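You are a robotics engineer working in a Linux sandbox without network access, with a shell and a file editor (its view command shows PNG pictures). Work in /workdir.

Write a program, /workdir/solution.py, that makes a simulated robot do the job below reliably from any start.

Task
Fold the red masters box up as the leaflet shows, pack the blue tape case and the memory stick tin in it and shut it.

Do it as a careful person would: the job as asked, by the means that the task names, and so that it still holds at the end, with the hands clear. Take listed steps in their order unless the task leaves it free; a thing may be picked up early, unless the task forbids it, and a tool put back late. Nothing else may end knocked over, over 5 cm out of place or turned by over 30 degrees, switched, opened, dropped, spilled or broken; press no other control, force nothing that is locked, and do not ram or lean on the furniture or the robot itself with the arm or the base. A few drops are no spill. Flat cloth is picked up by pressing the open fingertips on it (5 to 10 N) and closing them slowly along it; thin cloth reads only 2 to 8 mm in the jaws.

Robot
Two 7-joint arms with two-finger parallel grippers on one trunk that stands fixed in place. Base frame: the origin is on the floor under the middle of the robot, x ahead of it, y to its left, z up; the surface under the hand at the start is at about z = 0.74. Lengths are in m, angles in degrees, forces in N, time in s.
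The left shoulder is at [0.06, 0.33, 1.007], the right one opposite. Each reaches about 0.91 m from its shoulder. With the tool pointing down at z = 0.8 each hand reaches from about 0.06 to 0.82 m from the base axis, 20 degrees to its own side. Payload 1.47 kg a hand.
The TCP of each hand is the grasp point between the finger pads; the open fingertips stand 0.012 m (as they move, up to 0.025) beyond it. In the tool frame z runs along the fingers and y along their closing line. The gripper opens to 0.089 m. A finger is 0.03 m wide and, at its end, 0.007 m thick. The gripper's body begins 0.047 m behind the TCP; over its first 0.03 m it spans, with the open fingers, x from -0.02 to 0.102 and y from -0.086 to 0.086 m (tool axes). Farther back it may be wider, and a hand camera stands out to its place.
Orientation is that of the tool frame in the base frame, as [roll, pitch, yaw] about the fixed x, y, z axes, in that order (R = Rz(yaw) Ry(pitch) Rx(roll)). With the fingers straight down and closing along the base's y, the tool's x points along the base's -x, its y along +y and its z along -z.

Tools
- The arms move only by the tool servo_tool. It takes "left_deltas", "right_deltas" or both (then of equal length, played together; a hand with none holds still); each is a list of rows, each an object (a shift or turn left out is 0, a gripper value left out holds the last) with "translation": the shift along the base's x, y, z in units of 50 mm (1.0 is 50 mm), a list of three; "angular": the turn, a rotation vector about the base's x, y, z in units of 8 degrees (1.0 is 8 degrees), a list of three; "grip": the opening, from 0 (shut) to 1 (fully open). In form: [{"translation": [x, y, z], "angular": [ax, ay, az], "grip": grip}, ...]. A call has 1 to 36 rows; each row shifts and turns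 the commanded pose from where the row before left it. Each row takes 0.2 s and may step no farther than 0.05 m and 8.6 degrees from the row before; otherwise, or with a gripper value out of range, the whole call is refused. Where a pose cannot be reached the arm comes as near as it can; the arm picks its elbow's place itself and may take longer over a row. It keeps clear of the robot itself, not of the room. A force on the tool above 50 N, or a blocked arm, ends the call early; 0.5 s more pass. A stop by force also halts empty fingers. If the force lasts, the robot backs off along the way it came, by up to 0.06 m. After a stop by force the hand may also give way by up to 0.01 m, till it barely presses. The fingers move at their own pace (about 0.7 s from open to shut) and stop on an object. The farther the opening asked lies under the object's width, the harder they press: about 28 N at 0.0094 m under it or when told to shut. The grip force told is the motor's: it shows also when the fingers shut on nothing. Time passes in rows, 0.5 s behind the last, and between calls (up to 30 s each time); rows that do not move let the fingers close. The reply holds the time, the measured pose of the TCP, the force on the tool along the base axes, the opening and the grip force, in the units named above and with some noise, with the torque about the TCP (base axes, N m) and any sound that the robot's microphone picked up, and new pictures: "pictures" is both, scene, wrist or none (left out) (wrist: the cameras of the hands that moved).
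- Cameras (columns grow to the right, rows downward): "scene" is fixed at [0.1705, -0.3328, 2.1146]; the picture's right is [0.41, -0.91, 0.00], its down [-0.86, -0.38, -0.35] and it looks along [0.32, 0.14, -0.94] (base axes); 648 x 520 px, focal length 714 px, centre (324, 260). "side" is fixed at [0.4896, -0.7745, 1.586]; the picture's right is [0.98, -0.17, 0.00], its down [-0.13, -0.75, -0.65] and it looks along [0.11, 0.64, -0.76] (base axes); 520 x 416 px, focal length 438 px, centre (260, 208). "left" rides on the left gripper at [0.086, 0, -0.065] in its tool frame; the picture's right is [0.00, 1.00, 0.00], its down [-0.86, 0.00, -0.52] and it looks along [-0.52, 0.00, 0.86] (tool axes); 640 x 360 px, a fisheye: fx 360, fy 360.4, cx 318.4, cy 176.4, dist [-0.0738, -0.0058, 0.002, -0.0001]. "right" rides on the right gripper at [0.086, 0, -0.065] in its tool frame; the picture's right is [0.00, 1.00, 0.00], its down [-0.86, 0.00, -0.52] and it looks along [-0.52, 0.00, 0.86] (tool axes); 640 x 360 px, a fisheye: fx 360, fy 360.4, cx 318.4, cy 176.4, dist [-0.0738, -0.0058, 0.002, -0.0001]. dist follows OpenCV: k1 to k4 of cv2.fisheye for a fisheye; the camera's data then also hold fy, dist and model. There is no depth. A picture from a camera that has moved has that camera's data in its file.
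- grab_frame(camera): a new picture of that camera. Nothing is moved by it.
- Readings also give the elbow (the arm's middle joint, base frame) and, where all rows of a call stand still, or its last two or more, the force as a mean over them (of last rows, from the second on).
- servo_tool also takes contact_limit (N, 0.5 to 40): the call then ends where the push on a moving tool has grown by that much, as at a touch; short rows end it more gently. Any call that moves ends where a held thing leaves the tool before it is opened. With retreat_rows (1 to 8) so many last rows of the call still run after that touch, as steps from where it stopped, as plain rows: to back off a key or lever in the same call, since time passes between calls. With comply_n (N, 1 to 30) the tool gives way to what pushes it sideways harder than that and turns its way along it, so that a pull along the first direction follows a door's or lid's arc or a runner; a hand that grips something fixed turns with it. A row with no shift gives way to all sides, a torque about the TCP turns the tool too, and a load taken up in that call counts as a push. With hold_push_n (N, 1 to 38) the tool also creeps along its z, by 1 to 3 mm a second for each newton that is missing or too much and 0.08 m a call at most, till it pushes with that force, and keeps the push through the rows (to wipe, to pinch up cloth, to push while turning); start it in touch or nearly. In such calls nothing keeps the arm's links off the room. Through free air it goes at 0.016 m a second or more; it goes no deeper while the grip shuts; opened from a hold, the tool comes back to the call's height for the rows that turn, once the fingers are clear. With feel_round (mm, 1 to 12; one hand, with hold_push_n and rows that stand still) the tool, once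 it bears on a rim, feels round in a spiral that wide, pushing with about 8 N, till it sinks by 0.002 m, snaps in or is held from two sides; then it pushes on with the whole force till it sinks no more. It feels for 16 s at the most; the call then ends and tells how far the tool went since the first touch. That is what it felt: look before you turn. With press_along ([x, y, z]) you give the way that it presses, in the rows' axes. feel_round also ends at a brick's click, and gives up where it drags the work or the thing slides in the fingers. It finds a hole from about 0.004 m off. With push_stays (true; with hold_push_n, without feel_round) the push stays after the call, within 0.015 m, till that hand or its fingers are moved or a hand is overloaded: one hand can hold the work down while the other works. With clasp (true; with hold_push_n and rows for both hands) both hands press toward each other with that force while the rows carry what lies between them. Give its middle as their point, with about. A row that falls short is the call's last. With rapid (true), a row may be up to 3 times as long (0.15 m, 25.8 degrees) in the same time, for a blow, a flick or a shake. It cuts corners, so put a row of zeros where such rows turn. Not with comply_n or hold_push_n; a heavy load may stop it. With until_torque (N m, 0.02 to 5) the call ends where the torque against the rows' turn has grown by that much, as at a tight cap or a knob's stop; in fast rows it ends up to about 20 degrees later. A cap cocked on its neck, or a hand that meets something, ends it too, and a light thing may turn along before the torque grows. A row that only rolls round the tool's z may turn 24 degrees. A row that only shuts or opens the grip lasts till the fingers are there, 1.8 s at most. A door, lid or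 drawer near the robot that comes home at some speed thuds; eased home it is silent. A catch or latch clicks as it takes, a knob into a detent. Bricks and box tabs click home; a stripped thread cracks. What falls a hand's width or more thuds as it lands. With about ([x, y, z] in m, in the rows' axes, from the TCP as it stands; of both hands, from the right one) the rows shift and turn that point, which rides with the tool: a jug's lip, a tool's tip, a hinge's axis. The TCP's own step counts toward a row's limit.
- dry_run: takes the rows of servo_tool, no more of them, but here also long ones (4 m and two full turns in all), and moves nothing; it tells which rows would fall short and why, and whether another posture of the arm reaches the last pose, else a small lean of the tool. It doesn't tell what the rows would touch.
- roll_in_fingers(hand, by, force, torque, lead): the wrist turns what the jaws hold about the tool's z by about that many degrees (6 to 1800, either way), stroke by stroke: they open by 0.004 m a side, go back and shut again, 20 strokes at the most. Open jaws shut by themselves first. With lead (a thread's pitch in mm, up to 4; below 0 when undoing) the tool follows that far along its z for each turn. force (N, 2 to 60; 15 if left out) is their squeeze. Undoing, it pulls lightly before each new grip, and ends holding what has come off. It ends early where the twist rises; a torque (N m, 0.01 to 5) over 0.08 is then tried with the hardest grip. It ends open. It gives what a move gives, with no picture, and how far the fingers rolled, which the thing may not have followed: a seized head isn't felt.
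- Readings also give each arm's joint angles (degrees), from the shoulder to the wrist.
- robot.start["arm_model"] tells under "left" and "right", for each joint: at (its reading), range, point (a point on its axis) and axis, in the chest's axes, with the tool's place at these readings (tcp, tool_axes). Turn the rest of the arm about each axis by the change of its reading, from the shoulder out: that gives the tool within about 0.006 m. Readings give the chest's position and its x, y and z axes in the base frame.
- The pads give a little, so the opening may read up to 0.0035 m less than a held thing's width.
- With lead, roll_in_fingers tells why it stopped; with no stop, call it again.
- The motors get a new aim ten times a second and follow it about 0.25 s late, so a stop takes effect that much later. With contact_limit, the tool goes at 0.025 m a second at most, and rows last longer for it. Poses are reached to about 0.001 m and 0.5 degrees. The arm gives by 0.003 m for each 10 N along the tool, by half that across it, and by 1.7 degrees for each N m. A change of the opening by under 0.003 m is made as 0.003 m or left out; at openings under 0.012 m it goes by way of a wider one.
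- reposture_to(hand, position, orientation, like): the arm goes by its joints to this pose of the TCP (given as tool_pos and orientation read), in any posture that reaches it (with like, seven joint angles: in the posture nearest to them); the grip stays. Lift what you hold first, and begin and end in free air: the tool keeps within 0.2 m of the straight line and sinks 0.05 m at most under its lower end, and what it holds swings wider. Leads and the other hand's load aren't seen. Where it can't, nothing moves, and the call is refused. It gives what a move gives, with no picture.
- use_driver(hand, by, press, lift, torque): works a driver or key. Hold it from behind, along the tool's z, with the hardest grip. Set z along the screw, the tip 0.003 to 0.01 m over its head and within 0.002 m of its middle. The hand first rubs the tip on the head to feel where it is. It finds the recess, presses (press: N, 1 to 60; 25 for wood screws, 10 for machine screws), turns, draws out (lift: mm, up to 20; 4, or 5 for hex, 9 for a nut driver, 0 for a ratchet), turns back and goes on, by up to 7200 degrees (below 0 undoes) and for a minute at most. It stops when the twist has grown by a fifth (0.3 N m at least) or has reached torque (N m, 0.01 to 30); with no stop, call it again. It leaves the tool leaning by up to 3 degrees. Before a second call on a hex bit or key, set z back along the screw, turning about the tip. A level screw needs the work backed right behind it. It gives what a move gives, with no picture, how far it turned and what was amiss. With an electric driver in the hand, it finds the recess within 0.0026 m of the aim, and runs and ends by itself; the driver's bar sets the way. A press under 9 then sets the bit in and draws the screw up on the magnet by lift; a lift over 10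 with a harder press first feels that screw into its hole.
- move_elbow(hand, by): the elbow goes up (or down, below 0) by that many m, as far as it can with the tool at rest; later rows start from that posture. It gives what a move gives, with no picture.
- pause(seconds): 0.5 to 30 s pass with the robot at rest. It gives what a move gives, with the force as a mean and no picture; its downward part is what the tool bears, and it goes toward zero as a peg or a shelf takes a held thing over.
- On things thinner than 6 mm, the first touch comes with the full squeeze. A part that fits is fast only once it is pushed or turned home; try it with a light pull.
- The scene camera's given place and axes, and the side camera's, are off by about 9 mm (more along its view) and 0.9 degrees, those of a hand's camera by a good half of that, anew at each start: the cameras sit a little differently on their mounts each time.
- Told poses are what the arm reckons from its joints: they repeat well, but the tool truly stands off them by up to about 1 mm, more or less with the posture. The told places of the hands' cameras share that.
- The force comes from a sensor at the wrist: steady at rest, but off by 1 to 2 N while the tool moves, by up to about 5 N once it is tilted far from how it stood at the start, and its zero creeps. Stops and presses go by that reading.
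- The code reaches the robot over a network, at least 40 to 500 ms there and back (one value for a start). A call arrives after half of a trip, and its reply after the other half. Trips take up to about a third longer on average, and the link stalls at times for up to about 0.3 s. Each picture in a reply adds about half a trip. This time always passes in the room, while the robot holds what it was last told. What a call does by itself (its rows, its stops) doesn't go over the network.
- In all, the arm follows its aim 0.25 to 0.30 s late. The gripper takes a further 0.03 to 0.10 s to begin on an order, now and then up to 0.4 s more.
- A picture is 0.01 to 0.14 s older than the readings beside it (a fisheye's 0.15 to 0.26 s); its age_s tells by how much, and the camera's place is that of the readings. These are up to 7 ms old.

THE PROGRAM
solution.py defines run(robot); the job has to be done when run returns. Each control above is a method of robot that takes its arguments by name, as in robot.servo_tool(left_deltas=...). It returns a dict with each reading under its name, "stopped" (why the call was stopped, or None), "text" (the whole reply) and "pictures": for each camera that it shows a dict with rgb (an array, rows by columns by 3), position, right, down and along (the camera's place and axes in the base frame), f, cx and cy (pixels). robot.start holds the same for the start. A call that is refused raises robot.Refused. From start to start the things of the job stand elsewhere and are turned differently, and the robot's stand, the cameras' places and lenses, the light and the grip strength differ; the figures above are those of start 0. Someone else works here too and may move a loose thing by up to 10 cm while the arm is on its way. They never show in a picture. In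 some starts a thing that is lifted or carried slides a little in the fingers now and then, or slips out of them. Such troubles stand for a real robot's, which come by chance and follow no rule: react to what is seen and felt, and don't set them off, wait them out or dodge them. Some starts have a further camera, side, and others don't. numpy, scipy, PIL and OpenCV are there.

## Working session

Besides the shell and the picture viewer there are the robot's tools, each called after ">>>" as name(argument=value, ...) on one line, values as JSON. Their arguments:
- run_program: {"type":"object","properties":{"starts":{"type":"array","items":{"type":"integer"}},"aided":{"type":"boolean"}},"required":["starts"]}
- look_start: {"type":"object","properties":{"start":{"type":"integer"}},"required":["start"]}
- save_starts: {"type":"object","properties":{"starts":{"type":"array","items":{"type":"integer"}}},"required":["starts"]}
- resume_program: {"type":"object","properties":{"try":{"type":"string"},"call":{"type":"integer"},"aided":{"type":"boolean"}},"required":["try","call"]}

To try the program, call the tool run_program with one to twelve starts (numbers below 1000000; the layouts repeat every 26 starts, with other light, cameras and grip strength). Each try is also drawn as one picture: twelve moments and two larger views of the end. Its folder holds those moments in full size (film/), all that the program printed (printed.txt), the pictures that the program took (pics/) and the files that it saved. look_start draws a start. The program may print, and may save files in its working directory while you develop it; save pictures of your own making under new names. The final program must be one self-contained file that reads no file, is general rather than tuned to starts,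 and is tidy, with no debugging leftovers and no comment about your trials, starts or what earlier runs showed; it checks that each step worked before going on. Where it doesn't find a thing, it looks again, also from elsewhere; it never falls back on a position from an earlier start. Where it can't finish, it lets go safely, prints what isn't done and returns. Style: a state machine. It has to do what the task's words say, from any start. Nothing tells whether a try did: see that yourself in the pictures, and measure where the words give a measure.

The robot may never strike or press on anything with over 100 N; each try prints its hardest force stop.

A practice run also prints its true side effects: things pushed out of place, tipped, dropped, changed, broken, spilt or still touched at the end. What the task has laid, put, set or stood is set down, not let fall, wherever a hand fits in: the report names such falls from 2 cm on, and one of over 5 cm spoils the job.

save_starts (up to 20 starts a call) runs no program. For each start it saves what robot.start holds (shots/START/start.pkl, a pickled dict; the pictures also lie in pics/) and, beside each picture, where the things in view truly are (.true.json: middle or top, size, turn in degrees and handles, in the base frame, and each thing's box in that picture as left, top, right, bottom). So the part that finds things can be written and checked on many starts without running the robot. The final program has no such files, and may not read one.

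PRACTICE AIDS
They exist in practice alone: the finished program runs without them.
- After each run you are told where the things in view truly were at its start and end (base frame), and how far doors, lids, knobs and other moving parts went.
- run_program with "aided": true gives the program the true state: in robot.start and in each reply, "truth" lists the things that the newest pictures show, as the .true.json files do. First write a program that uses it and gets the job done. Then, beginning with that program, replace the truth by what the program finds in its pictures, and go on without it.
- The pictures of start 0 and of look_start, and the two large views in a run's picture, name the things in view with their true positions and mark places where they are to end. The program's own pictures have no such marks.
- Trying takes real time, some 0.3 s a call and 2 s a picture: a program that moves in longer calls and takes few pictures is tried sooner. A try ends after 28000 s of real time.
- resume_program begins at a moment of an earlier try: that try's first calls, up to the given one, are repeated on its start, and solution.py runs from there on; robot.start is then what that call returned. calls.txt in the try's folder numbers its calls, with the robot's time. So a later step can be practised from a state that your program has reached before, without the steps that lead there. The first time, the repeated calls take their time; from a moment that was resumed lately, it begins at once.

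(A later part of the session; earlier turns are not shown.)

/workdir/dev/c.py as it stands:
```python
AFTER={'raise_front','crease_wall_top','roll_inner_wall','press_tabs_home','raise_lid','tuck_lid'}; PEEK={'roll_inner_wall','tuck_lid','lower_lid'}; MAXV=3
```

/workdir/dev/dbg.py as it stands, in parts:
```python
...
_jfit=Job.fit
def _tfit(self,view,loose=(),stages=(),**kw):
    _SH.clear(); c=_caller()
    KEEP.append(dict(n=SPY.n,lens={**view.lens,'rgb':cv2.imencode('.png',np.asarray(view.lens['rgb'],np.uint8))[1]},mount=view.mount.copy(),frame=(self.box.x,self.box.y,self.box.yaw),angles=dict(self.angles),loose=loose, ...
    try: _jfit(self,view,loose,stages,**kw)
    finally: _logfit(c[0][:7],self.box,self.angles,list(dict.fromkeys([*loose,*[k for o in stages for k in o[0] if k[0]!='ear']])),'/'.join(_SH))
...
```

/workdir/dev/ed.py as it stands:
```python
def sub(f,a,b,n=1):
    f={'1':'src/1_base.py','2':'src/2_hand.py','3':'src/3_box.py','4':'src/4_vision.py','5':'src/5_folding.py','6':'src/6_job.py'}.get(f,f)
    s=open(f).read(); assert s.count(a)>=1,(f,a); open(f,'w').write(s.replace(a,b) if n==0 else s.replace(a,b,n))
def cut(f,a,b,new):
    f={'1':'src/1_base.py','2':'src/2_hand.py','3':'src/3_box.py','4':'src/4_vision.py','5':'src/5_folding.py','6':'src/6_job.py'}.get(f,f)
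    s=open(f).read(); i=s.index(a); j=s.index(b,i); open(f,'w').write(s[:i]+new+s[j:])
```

>>> run_program(starts=[1,2,10,13,24,4], aided=true)

```text
start 1: the program ran to its end; ended at 118 s after 45 calls; force stops 0; side effects: none; picture: runs/071_start1/film.png
truly, at the start (base frame, m): red masters box middle [0.535, -0.055, 0.741], turned -92.0 degrees; blue tape case middle [0.467, 0.139, 0.748], turned -84.0 degrees; red masters box inside top [0.536, -0.055, 0.743], turned -92.0 degrees; memory stick tin middle [0.502, -0.325, 0.748], turned -86.0 degrees; red masters box left front ear middle [0.447, 0.059, 0.741], turned to 0.0 degrees (shut 90.0, open 0.0); red masters box left side middle [0.539, 0.056, 0.741], turned to 0.0 degrees (shut 90.0, open 0.0); red masters box front wall middle [0.444, -0.051, 0.741], turned to -0.0 degrees (shut 90.0, open 0.0); red masters box wall top middle [0.421, -0.05, 0.741], turned to 0.0 degrees (shut 90.0, open 0.0); red masters box inner wall middle [0.4, -0.049, 0.741], turned to 0.0 degrees (shut 90.0, open 0.0); red masters box left back ear middle [0.629, 0.052, 0.741], turned to 0.0 degrees (shut 90.0, open 0.0); red masters box right front ear middle [0.439, -0.161, 0.741], turned to 0.0 degrees (shut 90.0, open 0.0); red masters box back wall middle [0.625, -0.058, 0.741], turned to 0.0 degrees (shut 90.0, open 0.0); red masters box right side middle [0.53, -0.165, 0.741], turned to 0.0 degrees (shut 90.0, open 0.0); red masters box left lid wing middle [0.717, 0.04, 0.741], turned to 0.0 degrees (shut 90.0, open 0.0); red masters box right back ear middle [0.62, -0.168, 0.741], turned to 0.0 degrees (shut 90.0, open 0.0); red masters box lid middle [0.711, -0.061, 0.741], turned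 to 0.0 degrees (shut 90.0, open 0.0)
truly, at the end (base frame, m): red masters box middle [0.535, -0.055, 0.741], turned -92.0 degrees; blue tape case middle [0.522, 0.44, 0.748], turned 180.0 degrees; red masters box inside top [0.536, -0.055, 0.743], turned -92.0 degrees; memory stick tin middle [0.502, -0.325, 0.748], turned -86.0 degrees; red masters box front wall middle [0.444, -0.051, 0.741], turned to -0.0 degrees (shut 90.0, open 0.0); red masters box wall top middle [0.421, -0.05, 0.741], turned to 0.0 degrees (shut 90.0, open 0.0); red masters box inner wall middle [0.4, -0.049, 0.741], turned to 0.0 degrees (shut 90.0, open 0.0); red masters box left front ear middle [0.447, 0.059, 0.741], turned to 0.0 degrees (shut 90.0, open 0.0); red masters box right front ear middle [0.439, -0.161, 0.741], turned to 0.0 degrees (shut 90.0, open 0.0); red masters box left side middle [0.539, 0.056, 0.741], turned to 0.0 degrees (shut 90.0, open 0.0); red masters box right side middle [0.53, -0.165, 0.741], turned to 0.0 degrees (shut 90.0, open 0.0); red masters box back wall middle [0.625, -0.058, 0.741], turned to 0.0 degrees (shut 90.0, open 0.0); red masters box left back ear middle [0.629, 0.052, 0.741], turned to 0.0 degrees (shut 90.0, open 0.0); red masters box right back ear middle [0.62, -0.168, 0.741], turned to 0.0 degrees (shut 90.0, open 0.0); red masters box lid middle [0.711, -0.061, 0.741], turned to 0.0 degrees (shut 90.0, open 0.0); red masters box left lid wing middle [0.717, 0.04, 0.741], turned to 0.0 degrees (shut 90.0, open 0.0)
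truly, parts that move: red masters box left front ear turns from 90 (shut) to 0 (open) degrees: 0 at the start, 0 to 0 on the way, 0 at the end; red masters box left side turns from 90 (shut) to 0 (open) degrees: 0 at the start, 0 to 0 on the way, 0 at the end; red masters box front wall turns from 90 (shut) to 0 (open) degrees: -0 at the start, -0 to -0 on the way, -0 at the end; red masters box wall top turns from 90 (shut) to 0 (open) degrees: 0 at the start, 0 to 0 on the way, 0 at the end; red masters box inner wall turns from 90 (shut) to 0 (open) degrees: 0 at the start, 0 to 0 on the way, 0 at the end; red masters box left back ear turns from 90 (shut) to 0 (open) degrees: 0 at the start, 0 to 0 on the way, 0 at the end; red masters box right front ear turns from 90 (shut) to 0 (open) degrees: 0 at the start, 0 to 0 on the way, 0 at the end; red masters box back wall turns from 90 (shut) to 0 (open) degrees: 0 at the start, 0 to 0 on the way, 0 at the end

start 2: the program ran to its end; ended at 110 s after 45 calls; force stops 0; side effects: none; picture: runs/071_start2/film.png
truly, at the start (base frame, m): red masters box middle [0.554, -0.094, 0.741], turned -73.0 degrees; blue tape case middle [0.511, 0.087, 0.748], turned 180.0 degrees; red masters box inside top [0.555, -0.094, 0.743], turned -73.0 degrees; memory stick tin middle [0.479, -0.353, 0.748], turned -87.0 degrees; red masters box left side middle [0.522, 0.012, 0.741], turned to 0.0 degrees (shut 90.0, open 0.0); red masters box left front ear middle [0.434, -0.014, 0.741], turned to 0.0 degrees (shut 90.0, open 0.0); red masters box left back ear middle [0.608, 0.037, 0.741], turned to 0.0 degrees (shut 90.0, open 0.0); red masters box front wall middle [0.466, -0.12, 0.741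], turned to -0.0 degrees (shut 90.0, open 0.0); red masters box wall top middle [0.445, -0.126, 0.741], turned to 0.0 degrees (shut 90.0, open 0.0); red masters box inner wall middle [0.424, -0.133, 0.741], turned to 0.0 degrees (shut 90.0, open 0.0); red masters box right front ear middle [0.497, -0.226, 0.741], turned to 0.0 degrees (shut 90.0, open 0.0); red masters box back wall middle [0.641, -0.068, 0.741], turned to 0.0 degrees (shut 90.0, open 0.0); red masters box left lid wing middle [0.696, 0.054, 0.741], turned to 0.0 degrees (shut 90.0, open 0.0); red masters box right side middle [0.585, -0.2, 0.741], turned to 0.0 degrees (shut 90.0, open 0.0); red masters box lid middle [0.722, -0.044, 0.741], turned to 0.0 degrees (shut 90.0, open 0.0); red masters box right back ear middle [0.671, -0.174, 0.741], turned to 0.0 degrees (shut 90.0, open 0.0)
truly, at the end (base frame, m): red masters box middle [0.554, -0.094, 0.741], turned -73.0 degrees; blue tape case middle [0.521, 0.44, 0.748], turned -180.0 degrees; red masters box inside top [0.555, -0.094, 0.743], turned -73.0 degrees; memory stick tin middle [0.479, -0.353, 0.748], turned -87.0 degrees; red masters box front wall middle [0.466, -0.12, 0.741], turned to -0.0 degrees (shut 90.0, open 0.0); red masters box wall top middle [0.445, -0.126, 0.741], turned to 0.0 degrees (shut 90.0, open 0.0); red masters box inner wall middle [0.424, -0.133, 0.741], turned to 0.0 degrees (shut 90.0, open 0.0); red masters box right front ear middle [0.497, -0.226, 0.741], turned to 0.0 degrees (shut 90.0, open 0.0); red masters box left front ear middle [0.434, -0.014, 0.741], turned to 0.0 degrees (shut 90.0, open 0.0); red masters box right side middle [0.585, -0.2, 0.741], turned to 0.0 degrees (shut 90.0, open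 0.0); red masters box left side middle [0.522, 0.012, 0.741], turned to 0.0 degrees (shut 90.0, open 0.0); red masters box back wall middle [0.641, -0.068, 0.741], turned to 0.0 degrees (shut 90.0, open 0.0); red masters box right back ear middle [0.671, -0.174, 0.741], turned to 0.0 degrees (shut 90.0, open 0.0); red masters box left back ear middle [0.608, 0.037, 0.741], turned to 0.0 degrees (shut 90.0, open 0.0); red masters box lid middle [0.722, -0.044, 0.741], turned to 0.0 degrees (shut 90.0, open 0.0); red masters box right lid wing middle [0.754, -0.14, 0.741], turned to 0.0 degrees (shut 90.0, open 0.0)
truly, parts that move: red masters box left side turns from 90 (shut) to 0 (open) degrees: 0 at the start, 0 to 0 on the way, 0 at the end; red masters box left front ear turns from 90 (shut) to 0 (open) degrees: 0 at the start, 0 to 0 on the way, 0 at the end; red masters box left back ear turns from 90 (shut) to 0 (open) degrees: 0 at the start, 0 to 0 on the way, 0 at the end; red masters box front wall turns from 90 (shut) to 0 (open) degrees: -0 at the start, -0 to -0 on the way, -0 at the end; red masters box wall top turns from 90 (shut) to 0 (open) degrees: 0 at the start, 0 to 0 on the way, 0 at the end; red masters box inner wall turns from 90 (shut) to 0 (open) degrees: 0 at the start, 0 to 0 on the way, 0 at the end; red masters box right front ear turns from 90 (shut) to 0 (open) degrees: 0 at the start, 0 to 0 on the way, 0 at the end; red masters box back wall turns from 90 (shut) to 0 (open) degrees: 0 at the start, 0 to 0 on the way, 0 at the end

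start 10: the program ran to its end; ended at 108 s after 45 calls; force stops 0; side effects: none; picture: runs/071_start10/film.png
truly, at the start (base frame, m): red masters box middle [0.633, -0.098, 0.741], turned 114.0 degrees; blue tape case middle [0.489, 0.121, 0.748], turned -85.0 degrees; red masters box inside top [0.631, -0.098, 0.743], turned 114.0 degrees; memory stick tin middle [0.541, -0.359, 0.748], turned -83.0 degrees; red masters box left lid wing middle [0.512, -0.264, 0.741], turned to 0.0 degrees (shut 90.0, open 0.0); red masters box lid middle [0.472, -0.171, 0.741], turned to 0.0 degrees (shut 90.0, open 0.0); red masters box lid flap middle [0.399, -0.204, 0.741], turned to 0.0 degrees (shut 90.0, open 0.0); red masters box left back ear middle [0.597, -0.235, 0.741], turned to 0.0 degrees (shut 90.0, open 0.0); red masters box back wall middle [0.55, -0.135, 0.741], turned to 0.0 degrees (shut 90.0, open 0.0); red masters box right back ear middle [0.505, -0.035, 0.741], turned to 0.0 degrees (shut 90.0, open 0.0); red masters box left side middle [0.679, -0.198, 0.741], turned to 0.0 degrees (shut 90.0, open 0.0); red masters box right lid wing middle [0.428, -0.08, 0.741], turned to 0.0 degrees (shut 90.0, open 0.0); red masters box right side middle [0.587, 0.003, 0.741], turned to 0.0 degrees (shut 90.0, open 0.0); red masters box right front ear middle [0.671, 0.041, 0.741], turned to 0.0 degrees (shut 90.0, open 0.0); red masters box left front ear middle [0.762, -0.16, 0.741], turned to 0.0 degrees (shut 90.0, open 0.0); red masters box front wall middle [0.715, -0.06, 0.741], turned to -0.0 degrees (shut 90.0, open 0.0)
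truly, at the end (base frame, m): red masters box middle [0.633, -0.098, 0.741], turned 114.0 degrees; blue tape case middle [0.522, 0.442, 0.748], turned 180.0 degrees; red masters box inside top [0.631, -0.098, 0.743], turned 114.0 degrees; memory stick tin middle [0.541, -0.359, 0.748], turned -83.0 degrees; red masters box back wall middle [0.55, -0.135, 0.741], turned to 0.0 degrees (shut 90.0, open 0.0); red masters box lid middle [0.472, -0.171, 0.741], turned to 0.0 degrees (shut 90.0, open 0.0); red masters box left back ear middle [0.597, -0.235, 0.741], turned to 0.0 degrees (shut 90.0, open 0.0); red masters box right back ear middle [0.505, -0.035, 0.741], turned to 0.0 degrees (shut 90.0, open 0.0); red masters box left lid wing middle [0.512, -0.264, 0.741], turned to 0.0 degrees (shut 90.0, open 0.0); red masters box right lid wing middle [0.428, -0.08, 0.741], turned to 0.0 degrees (shut 90.0, open 0.0); red masters box left side middle [0.679, -0.198, 0.741], turned to 0.0 degrees (shut 90.0, open 0.0); red masters box right side middle [0.587, 0.003, 0.741], turned to 0.0 degrees (shut 90.0, open 0.0); red masters box lid flap middle [0.399, -0.204, 0.741], turned to 0.0 degrees (shut 90.0, open 0.0); red masters box front wall middle [0.715, -0.06, 0.741], turned to -0.0 degrees (shut 90.0, open 0.0); red masters box wall top middle [0.736, -0.051, 0.741], turned to 0.0 degrees (shut 90.0, open 0.0); red masters box left front ear middle [0.762, -0.16, 0.741], turned to 0.0 degrees (shut 90.0, open 0.0)
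truly, parts that move: red masters box left lid wing turns from 90 (shut) to 0 (open) degrees: 0 at the start, 0 to 0 on the way, 0 at the end; red masters box lid turns from 90 (shut) to 0 (open) degrees: 0 at the start, 0 to 0 on the way, 0 at the end; red masters box lid flap turns from 90 (shut) to 0 (open) degrees: 0 at the start, 0 to 0 on the way, 0 at the end; red masters box left back ear turns from 90 (shut) to 0 (open) degrees: 0 at the start, 0 to 0 on the way, 0 at the end; red masters box back wall turns from 90 (shut) to 0 (open) degrees: 0 at the start, 0 to 0 on the way, 0 at the end; red masters box right back ear turns from 90 (shut) to 0 (open) degrees: 0 at the start, 0 to 0 on the way, 0 at the end; red masters box left side turns from 90 (shut) to 0 (open) degrees: 0 at the start, 0 to 0 on the way, 0 at the end; red masters box right lid wing turns from 90 (shut) to 0 (open) degrees: 0 at the start, 0 to 0 on the way, 0 at the end

start 13: the program ran to its end; ended at 124 s after 56 calls; force stops 0; side effects: none; picture: runs/071_start13/film.png
truly, at the start (base frame, m): red masters box middle [0.518, 0.163, 0.741], turned -70.0 degrees; blue tape case middle [0.427, 0.361, 0.748], turned -92.0 degrees; red masters box inside top [0.519, 0.164, 0.743], turned -70.0 degrees; memory stick tin middle [0.498, -0.091, 0.748], turned -7.0 degrees; red masters box left front ear middle [0.394, 0.235, 0.741], turned to 0.0 degrees (shut 90.0, open 0.0); red masters box right front ear middle [0.47, 0.028, 0.741], turned to 0.0 degrees (shut 90.0, open 0.0); red masters box left side middle [0.48, 0.267, 0.741], turned to 0.0 degrees (shut 90.0, open 0.0); red masters box front wall middle [0.433, 0.132, 0.741], turned to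 -0.0 degrees (shut 90.0, open 0.0); red masters box wall top middle [0.412, 0.124, 0.741], turned to 0.0 degrees (shut 90.0, open 0.0); red masters box inner wall middle [0.391, 0.117, 0.741], turned to 0.0 degrees (shut 90.0, open 0.0); red masters box left back ear middle [0.564, 0.298, 0.741], turned to 0.0 degrees (shut 90.0, open 0.0); red masters box right side middle [0.556, 0.059, 0.741], turned to 0.0 degrees (shut 90.0, open 0.0); red masters box back wall middle [0.603, 0.195, 0.741], turned to 0.0 degrees (shut 90.0, open 0.0); red masters box left lid wing middle [0.651, 0.32, 0.741], turned to 0.0 degrees (shut 90.0, open 0.0); red masters box right back ear middle [0.64, 0.091, 0.741], turned to 0.0 degrees (shut 90.0, open 0.0)
truly, at the end (base frame, m): red masters box middle [0.518, 0.163, 0.741], turned -70.0 degrees; blue tape case middle [0.518, 0.439, 0.748], turned 179.0 degrees; red masters box inside top [0.519, 0.164, 0.743], turned -70.0 degrees; memory stick tin middle [0.499, -0.325, 0.748], turned -90.0 degrees; red masters box front wall middle [0.433, 0.132, 0.741], turned to -0.0 degrees (shut 90.0, open 0.0); red masters box wall top middle [0.412, 0.124, 0.741], turned to 0.0 degrees (shut 90.0, open 0.0); red masters box inner wall middle [0.391, 0.117, 0.741], turned to 0.0 degrees (shut 90.0, open 0.0); red masters box right front ear middle [0.47, 0.028, 0.741], turned to 0.0 degrees (shut 90.0, open 0.0); red masters box right side middle [0.556, 0.059, 0.741], turned to 0.0 degrees (shut 90.0, open 0.0); red masters box left front ear middle [0.394, 0.235, 0.741], turned to 0.0 degrees (shut 90.0, open 0.0); red masters box left side middle [0.48, 0.267, 0.741], turned to 0.0 degrees (shut 90.0, open 0.0); red masters box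 back wall middle [0.603, 0.195, 0.741], turned to 0.0 degrees (shut 90.0, open 0.0); red masters box right back ear middle [0.64, 0.091, 0.741], turned to 0.0 degrees (shut 90.0, open 0.0); red masters box left back ear middle [0.564, 0.298, 0.741], turned to 0.0 degrees (shut 90.0, open 0.0); red masters box lid middle [0.683, 0.224, 0.741], turned to 0.0 degrees (shut 90.0, open 0.0); red masters box right lid wing middle [0.72, 0.13, 0.741], turned to 0.0 degrees (shut 90.0, open 0.0)
truly, parts that move: red masters box left front ear turns from 90 (shut) to 0 (open) degrees: 0 at the start, 0 to 0 on the way, 0 at the end; red masters box right front ear turns from 90 (shut) to 0 (open) degrees: 0 at the start, 0 to 0 on the way, 0 at the end; red masters box left side turns from 90 (shut) to 0 (open) degrees: 0 at the start, 0 to 0 on the way, 0 at the end; red masters box front wall turns from 90 (shut) to 0 (open) degrees: -0 at the start, -0 to -0 on the way, -0 at the end; red masters box wall top turns from 90 (shut) to 0 (open) degrees: 0 at the start, 0 to 0 on the way, 0 at the end; red masters box inner wall turns from 90 (shut) to 0 (open) degrees: 0 at the start, 0 to 0 on the way, 0 at the end; red masters box left back ear turns from 90 (shut) to 0 (open) degrees: 0 at the start, 0 to 0 on the way, 0 at the end; red masters box right side turns from 90 (shut) to 0 (open) degrees: 0 at the start, 0 to 0 on the way, 0 at the end

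start 24: the program ran to its end; ended at 131 s after 58 calls; force stops 0; side effects: none; picture: runs/071_start24/film.png
truly, at the start (base frame, m): red masters box middle [0.505, 0.119, 0.741], turned -90.0 degrees; blue tape case middle [0.46, 0.286, 0.748], turned 6.0 degrees; red masters box inside top [0.507, 0.119, 0.743], turned -90.0 degrees; memory stick tin middle [0.443, -0.157, 0.748], turned -97.0 degrees; red masters box right front ear middle [0.414, 0.008, 0.741], turned to 0.0 degrees (shut 90.0, open 0.0); red masters box right side middle [0.506, 0.008, 0.741], turned to 0.0 degrees (shut 90.0, open 0.0); red masters box right back ear middle [0.596, 0.009, 0.741], turned to 0.0 degrees (shut 90.0, open 0.0); red masters box front wall middle [0.414, 0.118, 0.741], turned to -0.0 degrees (shut 90.0, open 0.0); red masters box wall top middle [0.392, 0.118, 0.741], turned to 0.0 degrees (shut 90.0, open 0.0); red masters box inner wall middle [0.37, 0.118, 0.741], turned to 0.0 degrees (shut 90.0, open 0.0); red masters box left front ear middle [0.412, 0.229, 0.741], turned to 0.0 degrees (shut 90.0, open 0.0); red masters box left side middle [0.504, 0.23, 0.741], turned to 0.0 degrees (shut 90.0, open 0.0); red masters box back wall middle [0.596, 0.12, 0.741], turned to 0.0 degrees (shut 90.0, open 0.0); red masters box right lid wing middle [0.684, 0.019, 0.741], turned to 0.0 degrees (shut 90.0, open 0.0); red masters box left back ear middle [0.594, 0.23, 0.741], turned to 0.0 degrees (shut 90.0, open 0.0); red masters box lid middle [0.681, 0.121, 0.741], turned to 0.0 degrees (shut 90.0, open 0.0)
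truly, at the end (base frame, m): red masters box middle [0.505, 0.119, 0.741], turned -90.0 degrees; blue tape case middle [0.522, 0.439, 0.748], turned 0.0 degrees; red masters box inside top [0.507, 0.119, 0.743], turned -90.0 degrees; memory stick tin middle [0.5, -0.332, 0.748], turned -90.0 degrees; red masters box front wall middle [0.414, 0.118, 0.741], turned to -0.0 degrees (shut 90.0, open 0.0); red masters box wall top middle [0.392, 0.118, 0.741], turned to 0.0 degrees (shut 90.0, open 0.0); red masters box inner wall middle [0.37, 0.118, 0.741], turned to 0.0 degrees (shut 90.0, open 0.0); red masters box right front ear middle [0.414, 0.008, 0.741], turned to 0.0 degrees (shut 90.0, open 0.0); red masters box left front ear middle [0.412, 0.229, 0.741], turned to 0.0 degrees (shut 90.0, open 0.0); red masters box right side middle [0.506, 0.008, 0.741], turned to 0.0 degrees (shut 90.0, open 0.0); red masters box left side middle [0.504, 0.23, 0.741], turned to 0.0 degrees (shut 90.0, open 0.0); red masters box back wall middle [0.596, 0.12, 0.741], turned to 0.0 degrees (shut 90.0, open 0.0); red masters box right back ear middle [0.596, 0.009, 0.741], turned to 0.0 degrees (shut 90.0, open 0.0); red masters box left back ear middle [0.594, 0.23, 0.741], turned to 0.0 degrees (shut 90.0, open 0.0); red masters box lid middle [0.681, 0.121, 0.741], turned to 0.0 degrees (shut 90.0, open 0.0); red masters box right lid wing middle [0.684, 0.019, 0.741], turned to 0.0 degrees (shut 90.0, open 0.0)
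truly, parts that move: red masters box right front ear turns from 90 (shut) to 0 (open) degrees: 0 at the start, 0 to 0 on the way, 0 at the end; red masters box right side turns from 90 (shut) to 0 (open) degrees: 0 at the start, 0 to 0 on the way, 0 at the end; red masters box right back ear turns from 90 (shut) to 0 (open) degrees: 0 at the start, 0 to 0 on the way, 0 at the end; red masters box front wall turns from 90 (shut) to 0 (open) degrees: -0 at the start, -0 to -0 on the way, -0 at the end; red masters box wall top turns from 90 (shut) to 0 (open) degrees: 0 at the start, 0 to 0 on the way, 0 at the end; red masters box inner wall turns from 90 (shut) to 0 (open) degrees: 0 at the start, 0 to 0 on the way, 0 at the end; red masters box left front ear turns from 90 (shut) to 0 (open) degrees: 0 at the start, 0 to 0 on the way, 0 at the end; red masters box left side turns from 90 (shut) to 0 (open) degrees: 0 at the start, 0 to 0 on the way, 0 at the end

start 4: the program ran to its end; ended at 105 s after 45 calls; force stops 0; side effects: none; picture: runs/071_start4/film.png
truly, at the start (base frame, m): red masters box middle [0.55, -0.074, 0.741], turned -75.0 degrees; blue tape case middle [0.532, 0.156, 0.748], turned -87.0 degrees; red masters box inside top [0.552, -0.074, 0.743], turned -75.0 degrees; memory stick tin middle [0.567, -0.385, 0.748], turned -85.0 degrees; red masters box right front ear middle [0.491, -0.205, 0.741], turned to 0.0 degrees (shut 90.0, open 0.0); red masters box right side middle [0.579, -0.181, 0.741], turned to 0.0 degrees (shut 90.0, open 0.0); red masters box inner wall middle [0.42, -0.11, 0.741], turned to -0.0 degrees (shut 90.0, open 0.0); red masters box wall top middle [0.441, -0.104, 0.741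], turned to -0.0 degrees (shut 90.0, open 0.0); red masters box front wall middle [0.463, -0.098, 0.741], turned to -0.0 degrees (shut 90.0, open 0.0); red masters box left front ear middle [0.433, 0.008, 0.741], turned to 0.0 degrees (shut 90.0, open 0.0); red masters box right back ear middle [0.666, -0.157, 0.741], turned to 0.0 degrees (shut 90.0, open 0.0); red masters box left side middle [0.521, 0.033, 0.741], turned to 0.0 degrees (shut 90.0, open 0.0); red masters box back wall middle [0.638, -0.051, 0.741], turned to 0.0 degrees (shut 90.0, open 0.0); red masters box left back ear middle [0.608, 0.056, 0.741], turned to 0.0 degrees (shut 90.0, open 0.0); red masters box right lid wing middle [0.749, -0.125, 0.741], turned to 0.0 degrees (shut 90.0, open 0.0)
truly, at the end (base frame, m): red masters box middle [0.55, -0.074, 0.741], turned -75.0 degrees; blue tape case middle [0.519, 0.441, 0.748], turned -180.0 degrees; red masters box inside top [0.552, -0.074, 0.743], turned -75.0 degrees; memory stick tin middle [0.567, -0.385, 0.748], turned -85.0 degrees; red masters box front wall middle [0.463, -0.098, 0.741], turned to -0.0 degrees (shut 90.0, open 0.0); red masters box wall top middle [0.441, -0.104, 0.741], turned to -0.0 degrees (shut 90.0, open 0.0); red masters box inner wall middle [0.42, -0.11, 0.741], turned to -0.0 degrees (shut 90.0, open 0.0); red masters box right front ear middle [0.491, -0.205, 0.741], turned to 0.0 degrees (shut 90.0, open 0.0); red masters box left front ear middle [0.433, 0.008, 0.741], turned to 0.0 degrees (shut 90.0, open 0.0); red masters box right side middle [0.579, -0.181, 0.741], turned to 0.0 degrees (shut 90.0, open 0.0); red masters box left side middle [0.521, 0.033, 0.741], turned to 0.0 degrees (shut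 90.0, open 0.0); red masters box back wall middle [0.638, -0.051, 0.741], turned to 0.0 degrees (shut 90.0, open 0.0); red masters box right back ear middle [0.666, -0.157, 0.741], turned to 0.0 degrees (shut 90.0, open 0.0); red masters box left back ear middle [0.608, 0.056, 0.741], turned to 0.0 degrees (shut 90.0, open 0.0); red masters box lid middle [0.72, -0.028, 0.741], turned to 0.0 degrees (shut 90.0, open 0.0); red masters box right lid wing middle [0.749, -0.125, 0.741], turned to 0.0 degrees (shut 90.0, open 0.0)
truly, parts that move: red masters box right front ear turns from 90 (shut) to 0 (open) degrees: 0 at the start, 0 to 0 on the way, 0 at the end; red masters box right side turns from 90 (shut) to 0 (open) degrees: 0 at the start, 0 to 0 on the way, 0 at the end; red masters box inner wall turns from 90 (shut) to 0 (open) degrees: -0 at the start, -0 to -0 on the way, -0 at the end; red masters box wall top turns from 90 (shut) to 0 (open) degrees: -0 at the start, -0 to -0 on the way, -0 at the end; red masters box front wall turns from 90 (shut) to 0 (open) degrees: -0 at the start, -0 to -0 on the way, -0 at the end; red masters box left front ear turns from 90 (shut) to 0 (open) degrees: 0 at the start, 0 to 0 on the way, 0 at the end; red masters box right back ear turns from 90 (shut) to 0 (open) degrees: 0 at the start, 0 to 0 on the way, 0 at the end; red masters box left side turns from 90 (shut) to 0 (open) degrees: 0 at the start, 0 to 0 on the way, 0 at the end
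```

```bash
cd /workdir; cat runs/071_start1/log.txt | cut -c1-200
```

```text
[survey] call 0 t=0
  fit find_box 5 err [13.9  1. ] -0.6 329 0.99 | 
  fit survey 22 err [-1.8 -1. ] -0.3 621 0.39 | 
  fit survey 22 err [-1.2 -0.1] -0.2 1545 0.96 | 
[clear_tape_away] call 22 t=67
  item tape case 25 467,141,-84 true [467. 139.   8.] -84 tilt 0
[clear_tape_away1] call 34 t=91
  item tape case 36 522,444,0 true [522. 440.   8.] 180 tilt 0
[clear_tin_away] call 36 t=96
  item tin 41 502,-324,-86 true [ 502. -325.    8.] -86 tilt 0
[fold_first_side] call 41 t=106
Traceback (most recent call last):
  File "solution.py", line 1373, in run
    else: _run(SPY)
          ~~~~^^^^^
  File "solution.py", line 1245, in run
    done = getattr(job, STATES[state])()
  File "solution.py", line 1350, in g
    r=f(self)
  File "solution.py", line 1143, in fold_first_side
    return self.fold_side(self.left, 1 if cos(self.box.yaw) > 0 else -1)
           ~~~~~~~~~~~~~~^^^^^^^^^^^^^^^^^^^^^^^^^^^^^^^^^^^^^^^^^^^^^^^
  File "solution.py", line 1092, in fold_side
    self.measure_box(holder, [name], [side_stages(side)])
    ~~~~~~~~~~~~~~~~^^^^^^^^^^^^^^^^^^^^^^^^^^^^^^^^^^^^^
  File "solution.py", line 964, in measure_box
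    self.fit(self.overview(hand), loose, stages, least)
    ~~~~~~~~^^^^^^^^^^^^^^^^^^^^^^^^^^^^^^^^^^^^^^^^^^^
TypeError: _tfit() takes from 2 to 4 positional arguments but 5 were given

END LS=0 RS=0 LF=0 RF=0 LB=0 RB=0 FW=-0 WT=0 IW=0 BW=0 LID=0 LW=0 RW=0 FL=0
calls 45 t 116.6
```

```bash
cd /workdir; python3 - <<'E'
import sys; sys.path.insert(0,'dev')
from ed import *
sub('dev/dbg.py',"def _tfit(self,view,loose=(),stages=(),**kw):","def _tfit(self,view,loose=(),stages=(),*a,**kw):")
sub('dev/dbg.py',"_jfit(self,view,loose,stages,**kw)","_jfit(self,view,loose,stages,*a,**kw)")
E
./B dev/dbg.py dev/c.py
```

```text
(no output)
```

>>> run_program(starts=[13], aided=true)

```text
start 13: the program ran to its end; ended at 300 s after 124 calls; force stops 0; side effects: mb box left side is still touched; picture: runs/072_start13/film.png
truly, at the start (base frame, m): red masters box middle [0.518, 0.163, 0.741], turned -70.0 degrees; blue tape case middle [0.427, 0.361, 0.748], turned -92.0 degrees; red masters box inside top [0.519, 0.164, 0.743], turned -70.0 degrees; memory stick tin middle [0.498, -0.091, 0.748], turned -7.0 degrees; red masters box left front ear middle [0.394, 0.235, 0.741], turned to 0.0 degrees (shut 90.0, open 0.0); red masters box right front ear middle [0.47, 0.028, 0.741], turned to 0.0 degrees (shut 90.0, open 0.0); red masters box left side middle [0.48, 0.267, 0.741], turned to 0.0 degrees (shut 90.0, open 0.0); red masters box front wall middle [0.433, 0.132, 0.741], turned to -0.0 degrees (shut 90.0, open 0.0); red masters box wall top middle [0.412, 0.124, 0.741], turned to 0.0 degrees (shut 90.0, open 0.0); red masters box inner wall middle [0.391, 0.117, 0.741], turned to 0.0 degrees (shut 90.0, open 0.0); red masters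 box left back ear middle [0.564, 0.298, 0.741], turned to 0.0 degrees (shut 90.0, open 0.0); red masters box right side middle [0.556, 0.059, 0.741], turned to 0.0 degrees (shut 90.0, open 0.0); red masters box back wall middle [0.603, 0.195, 0.741], turned to 0.0 degrees (shut 90.0, open 0.0); red masters box left lid wing middle [0.651, 0.32, 0.741], turned to 0.0 degrees (shut 90.0, open 0.0); red masters box right back ear middle [0.64, 0.091, 0.741], turned to 0.0 degrees (shut 90.0, open 0.0)
truly, at the end (base frame, m): red masters box middle [0.523, 0.161, 0.742], turned -69.0 degrees; blue tape case middle [0.52, 0.44, 0.748], turned 180.0 degrees; red masters box inside top [0.525, 0.162, 0.743], turned -69.0 degrees; memory stick tin middle [0.5, -0.325, 0.748], turned -90.0 degrees; red masters box left side middle [0.49, 0.246, 0.761], turned to 89.9 degrees (shut 90.0, open 0.0); red masters box left front ear middle [0.403, 0.218, 0.761], turned to -12.8 degrees (shut 90.0, open 0.0); red masters box left back ear middle [0.572, 0.283, 0.76], turned to -12.8 degrees (shut 90.0, open 0.0); red masters box front wall middle [0.438, 0.128, 0.742], turned to 0.0 degrees (shut 90.0, open 0.0); red masters box back wall middle [0.608, 0.194, 0.742], turned to -0.0 degrees (shut 90.0, open 0.0); red masters box wall top middle [0.417, 0.12, 0.742], turned to -0.0 degrees (shut 90.0, open 0.0); red masters box inner wall middle [0.397, 0.112, 0.742], turned to -0.0 degrees (shut 90.0, open 0.0); red masters box left lid wing middle [0.653, 0.32, 0.742], turned to 0.0 degrees (shut 90.0, open 0.0); red masters box lid middle [0.687, 0.225, 0.742], turned to 0.0 degrees (shut 90.0, open 0.0); red masters box right side middle [0.563, 0.058, 0.742], turned to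 0.0 degrees (shut 90.0, open 0.0); red masters box right front ear middle [0.477, 0.025, 0.742], turned to 0.0 degrees (shut 90.0, open 0.0); red masters box right back ear middle [0.647, 0.091, 0.742], turned to 0.1 degrees (shut 90.0, open 0.0)
truly, parts that move: red masters box left front ear turns from 90 (shut) to 0 (open) degrees: 0 at the start, -27.9 to 0 on the way, -12.8 at the end; red masters box right front ear turns from 90 (shut) to 0 (open) degrees: 0 at the start, 0 to 0 on the way, 0 at the end; red masters box left side turns from 90 (shut) to 0 (open) degrees: 0 at the start, 0 to 146.3 on the way, 89.9 at the end; red masters box front wall turns from 90 (shut) to 0 (open) degrees: -0 at the start, -0 to 0.1 on the way, 0 at the end; red masters box wall top turns from 90 (shut) to 0 (open) degrees: 0 at the start, 0 to 0 on the way, -0 at the end; red masters box inner wall turns from 90 (shut) to 0 (open) degrees: 0 at the start, 0 to 0 on the way, -0 at the end; red masters box left back ear turns from 90 (shut) to 0 (open) degrees: 0 at the start, -27.9 to 0.1 on the way, -12.8 at the end; red masters box right side turns from 90 (shut) to 0 (open) degrees: 0 at the start, 0 to 0 on the way, 0 at the end
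fold_first_side: the edge slipped off the pad
```

```bash
cd /workdir; ./L 170
```

```text
/workdir/runs/072_start13
[survey] call 0 t=0
  fit find_box 5 err [-17.3  20.8] 1.6 177 0.53 | 
  fit survey 22 err [ 0.4 -1.7] 0.2 709 0.45 | 
  fit survey 22 err [0.7 0.4] 0.6 1461 0.92 | 
[clear_tape_away] call 22 t=61
  item tape case 25 427,364,-90 true [427. 361.   8.] -92 tilt 0
[clear_tape_away1] call 34 t=79
  item tape case 36 519,444,0 true [520. 440.   8.] 180 tilt 0
[clear_tin_away] call 36 t=84
  item tin 41 500,-91,-7 true [498. -91.   8.] -7 tilt 0
[clear_tin_away1] call 50 t=111
  item tin 52 501,-324,-90 true [ 500. -325.    8.] -90 tilt 0
[fold_first_side] call 52 t=113
  fit measure 55 err [ 1.2 -0.3] 0.6 100/96/96/93 LS~2 | 
  fit hold_bo 61 err [ 0.5 -0.4] 0.6 79 | 
>> fold_first_side: the edge slipped off the pad
[fold_first_side1] call 76 t=174
  fit measure 79 err [ 0.6 -0.1] 0.9 100/100/96/93 LS~1 | 
  fit hold_bo 85 err [ 0.9 -0.8] 1.0 80 | 
[fold_first_side2] call 107 t=252
  fit measure 115 err [ 0.9 -1. ] 0.1 73/74/80/100 LS~86 | LS=86 LF=-13 LB=-13
[fold_right_side] call 115 t=269
  fit measure 120 err [-0.  -0.8] 0.1 100/96/96/91 RS~-1 | 
Traceback (most recent call last):
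  File "solution.py", line 1373, in run
    else: _run(SPY)
          ~~~~^^^^^
  File "solution.py", line 1245, in run
    done = getattr(job, STATES[state])()
  File "solution.py", line 1350, in g
    r=f(self)
  File "solution.py", line 1146, in fold_right_side
    return self.angles['side', -1] > 81 or self.fold_side(self.right, -1, SIDES_PLACE)
                                           ~~~~~~~~~~~~~~^^^^^^^^^^^^^^^^^^^^^^^^^^^^^
  File "solution.py", line 1090, in fold_side
    self.bring_box(holder, place, [name], [side_stages(side)])
    ~~~~~~~~~~~~~~^^^^^^^^^^^^^^^^^^^^^^^^^^^^^^^^^^^^^^^^^^^^
  File "solution.py", line 1081, in bring_box
    self.left.slide_with(start, [Frame(500, 80, start.yaw), Frame(500, 80, 0)] * reversed_ + [goal])
                                ~~~~~~~~~~~~~~~~~~~~~~~~~~~~~~~~~~~~~~~~~~~~~~~^~~~~~~~~~~
TypeError: can't multiply sequence by non-int of type 'numpy.bool'

END LS=90 RS=0 LF=-13 RF=0 LB=-13 RB=0 FW=0 WT=-0 IW=-0 BW=-0 LID=0 LW=0 RW=0 FL=0
calls 124 t 300.3
```

```bash
cd /workdir; sed -n '/^57 /,/^71 /p;/^81 /,/^99 /p' runs/072_start13/trace.txt | sed 's/ J\[.*//; s/  */ /g; s/fold_side\///; s/servo //' | cut -c1-150
```

```text
57 132 R hold_box/lower L[300. 450.3 244.2] F[ 0.3 -0.2 0.1] w0.0 R[535.4 120.2 76.6] F[ 0.2 0. -0.3] w50.0
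58 135 R hold_box/lower L[300. 450.4 244.2] F[ 0.3 -0.2 0.1] w0.0 R[535.3 119.9 33. ] F[ 0.2 0. -0.2] w50.0
59 138 R hold_box/press L[299. 450.2 244.6] F[ 0.3 -0.2 0.1] w0.0 R[535.1 120.1 27.4] F[-4.6 0.6 34.2] w55.1
60 141 L hold_box/view_from L[500.6 296.2 182.5] F[ 0.9 -0.3 -0.2] w88.9 R[534.9 120. 27.3] F[-4.8 0.6 34.9] w55.4
62 145 L lift_edge/lower L[476.4 275.2 78.8] F[ 0.6 -0.2 -0.1] w40.3 R[535. 120. 27.3] F[-5.2 0.4 35. ] w55.4
63 148 L lift_edge/lower L[477.1 274.3 30.2] F[ 0.6 -0.2 -0.2] w40.3 R[535. 120. 27.3] F[-5. 0.4 34.9] w55.4
64 150 L lift_edge L[477.9 274.2 26.8] F[-0.2 -0.3 3.9] w40.3 R[535. 120. 27.3] F[-4.9 0.4 34.8] w55.4
65 151 L lift_edge L[480.9 268.8 26.6] F[-1.1 3. 6. ] w41.0 R[535. 120. 27.3] F[-4.8 0.4 34.8] w55.4
66 153 L lift_edge L[481.3 268. 26.6] F[-2. 7.4 5. ] w42.1 R[535.1 119.9 27.3] F[-4.7 0.3 34.8] w55.4
67 155 L lift_edge L[481.8 267. 26.6] F[-3.5 12.5 5.9] w43.2 R[535.2 119.8 27.3] F[-4.7 0.1 34.8] w55.4
68 156 L lift_edge L[482. 266.6 26.5] F[-5.5 13.7 6.8] w43.9 R[535.3 119.6 27.3] F[-4.5 -0.1 34.7] w55.4
69 158 L lift_edge L[483.8 257. 32.6] F[ 0.3 -0.1 0. ] w40.3 R[536. 118.1 26.8] F[-3.4 -1.5 34.2] w56.2
70 160 L lift_edge L[476.4 278.2 70.5] F[ 0.5 -0.2 -0.2] w40.3 R[536. 118.1 26.7] F[-3.5 -1.4 34.4] w56.2
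71 162 L park/rise L[476.3 278.2 213.3] F[ 0. -0. 0.4] w40.3 R[536. 118.1 26.7] F[-3.3 -1.4 34.2] w56.2
81 195 R hold_box/lower L[300.6 450.5 243.5] F[ 0.8 -0.2 0.1] w0.0 R[537.5 119. 76.7] F[ 0.5 0.1 -0.1] w50.4
82 197 R hold_box/lower L[300.6 450.5 243.6] F[ 0.8 -0.2 0.1] w0.0 R[537. 118. 33.1] F[ 0.6 -0.1 -0.1] w50.4
83 200 R hold_box/press L[300.1 450.1 244. ] F[ 0.8 -0.1 0.1] w0.0 R[536.8 118.3 27.1] F[-5. -3.4 34.3] w55.4
84 203 L hold_box/view_from L[502.2 293.2 182.1] F[ 1.1 -0.3 -0.1] w88.9 R[536.7 118.3 27. ] F[-5.1 -3.6 34.6] w55.4
86 207 L lift_edge/lower L[478. 272.8 78.2] F[ 0.9 0. -0.4] w39.6 R[536.7 118.4 27. ] F[-5.1 -3.6 34.4] w55.4
87 210 L lift_edge/lower L[478.8 272.1 30.7] F[ 0.5 -0.1 -0.3] w39.6 R[536.7 118.4 27. ] F[-5. -3.5 34.4] w55.4
88 212 L lift_edge L[479.6 272.1 26.8] F[ 0.3 -0.5 3. ] w39.6 R[536.7 118.4 27. ] F[-4.8 -3.4 34.2] w55.4
89 213 L lift_edge L[482. 267.3 26.6] F[-1.8 3.9 5.6] w40.7 R[536.7 118.4 27. ] F[-4.7 -3.4 34.1] w55.1
90 215 L lift_edge L[482.6 266. 26.5] F[-3.7 8.9 5.1] w42.1 R[536.8 118.4 27. ] F[-4.7 -3.5 34.1] w55.1
91 216 L lift_edge L[483.3 265.1 26.4] F[-5.1 13.7 6.2] w43.2 R[536.8 118.4 27. ] F[-4.6 -3.6 34.1] w55.1
92 218 L lift_edge L[483.2 264.6 30.5] F[-3. 14.5 -0.8] w43.2 R[537.2 117.9 26.9] F[-4.6 -4.3 34.4] w55.4
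93 220 L lift_edge L[483.9 263.3 35.4] F[-3.3 13.9 -1.1] w42.8 R[537.4 117.9 26.7] F[-4.5 -4.7 34.4] w55.4
94 221 L lift_edge L[484.8 260.2 43.3] F[-4.5 12.4 0.9] w42.8 R[537.5 117.7 26.7] F[-4.3 -4.9 34.3] w55.4
95 223 L lift_edge L[486.3 256.6 49.3] F[-4.7 11.9 3.6] w42.8 R[537.6 117.6 26.7] F[-4.2 -4.9 34.2] w55.4
96 224 L lift_edge L[488. 252.5 53.9] F[-4.3 10.8 5.3] w42.5 R[537.6 117.5 26.7] F[-4.1 -4.9 34.1] w55.4
97 226 L lift_edge L[490. 247.1 59.2] F[-2.4 7.6 4.7] w41.8 R[537.7 117.5 26.7] F[-4.2 -4.9 34.1] w55.4
98 227 L lift_edge L[478.3 275.6 72.1] F[ 0.6 -0.3 -0.1] w39.6 R[537.7 117.5 26.7] F[-4. -4.6 34. ] w55.4
99 231 L overfold/lower L[468.7 302.7 80.2] F[ 0.5 -0.6 0.1] w0.0 R[537.8 117.6 26.7] F[-4.1 -4.7 34. ] w55.4
```

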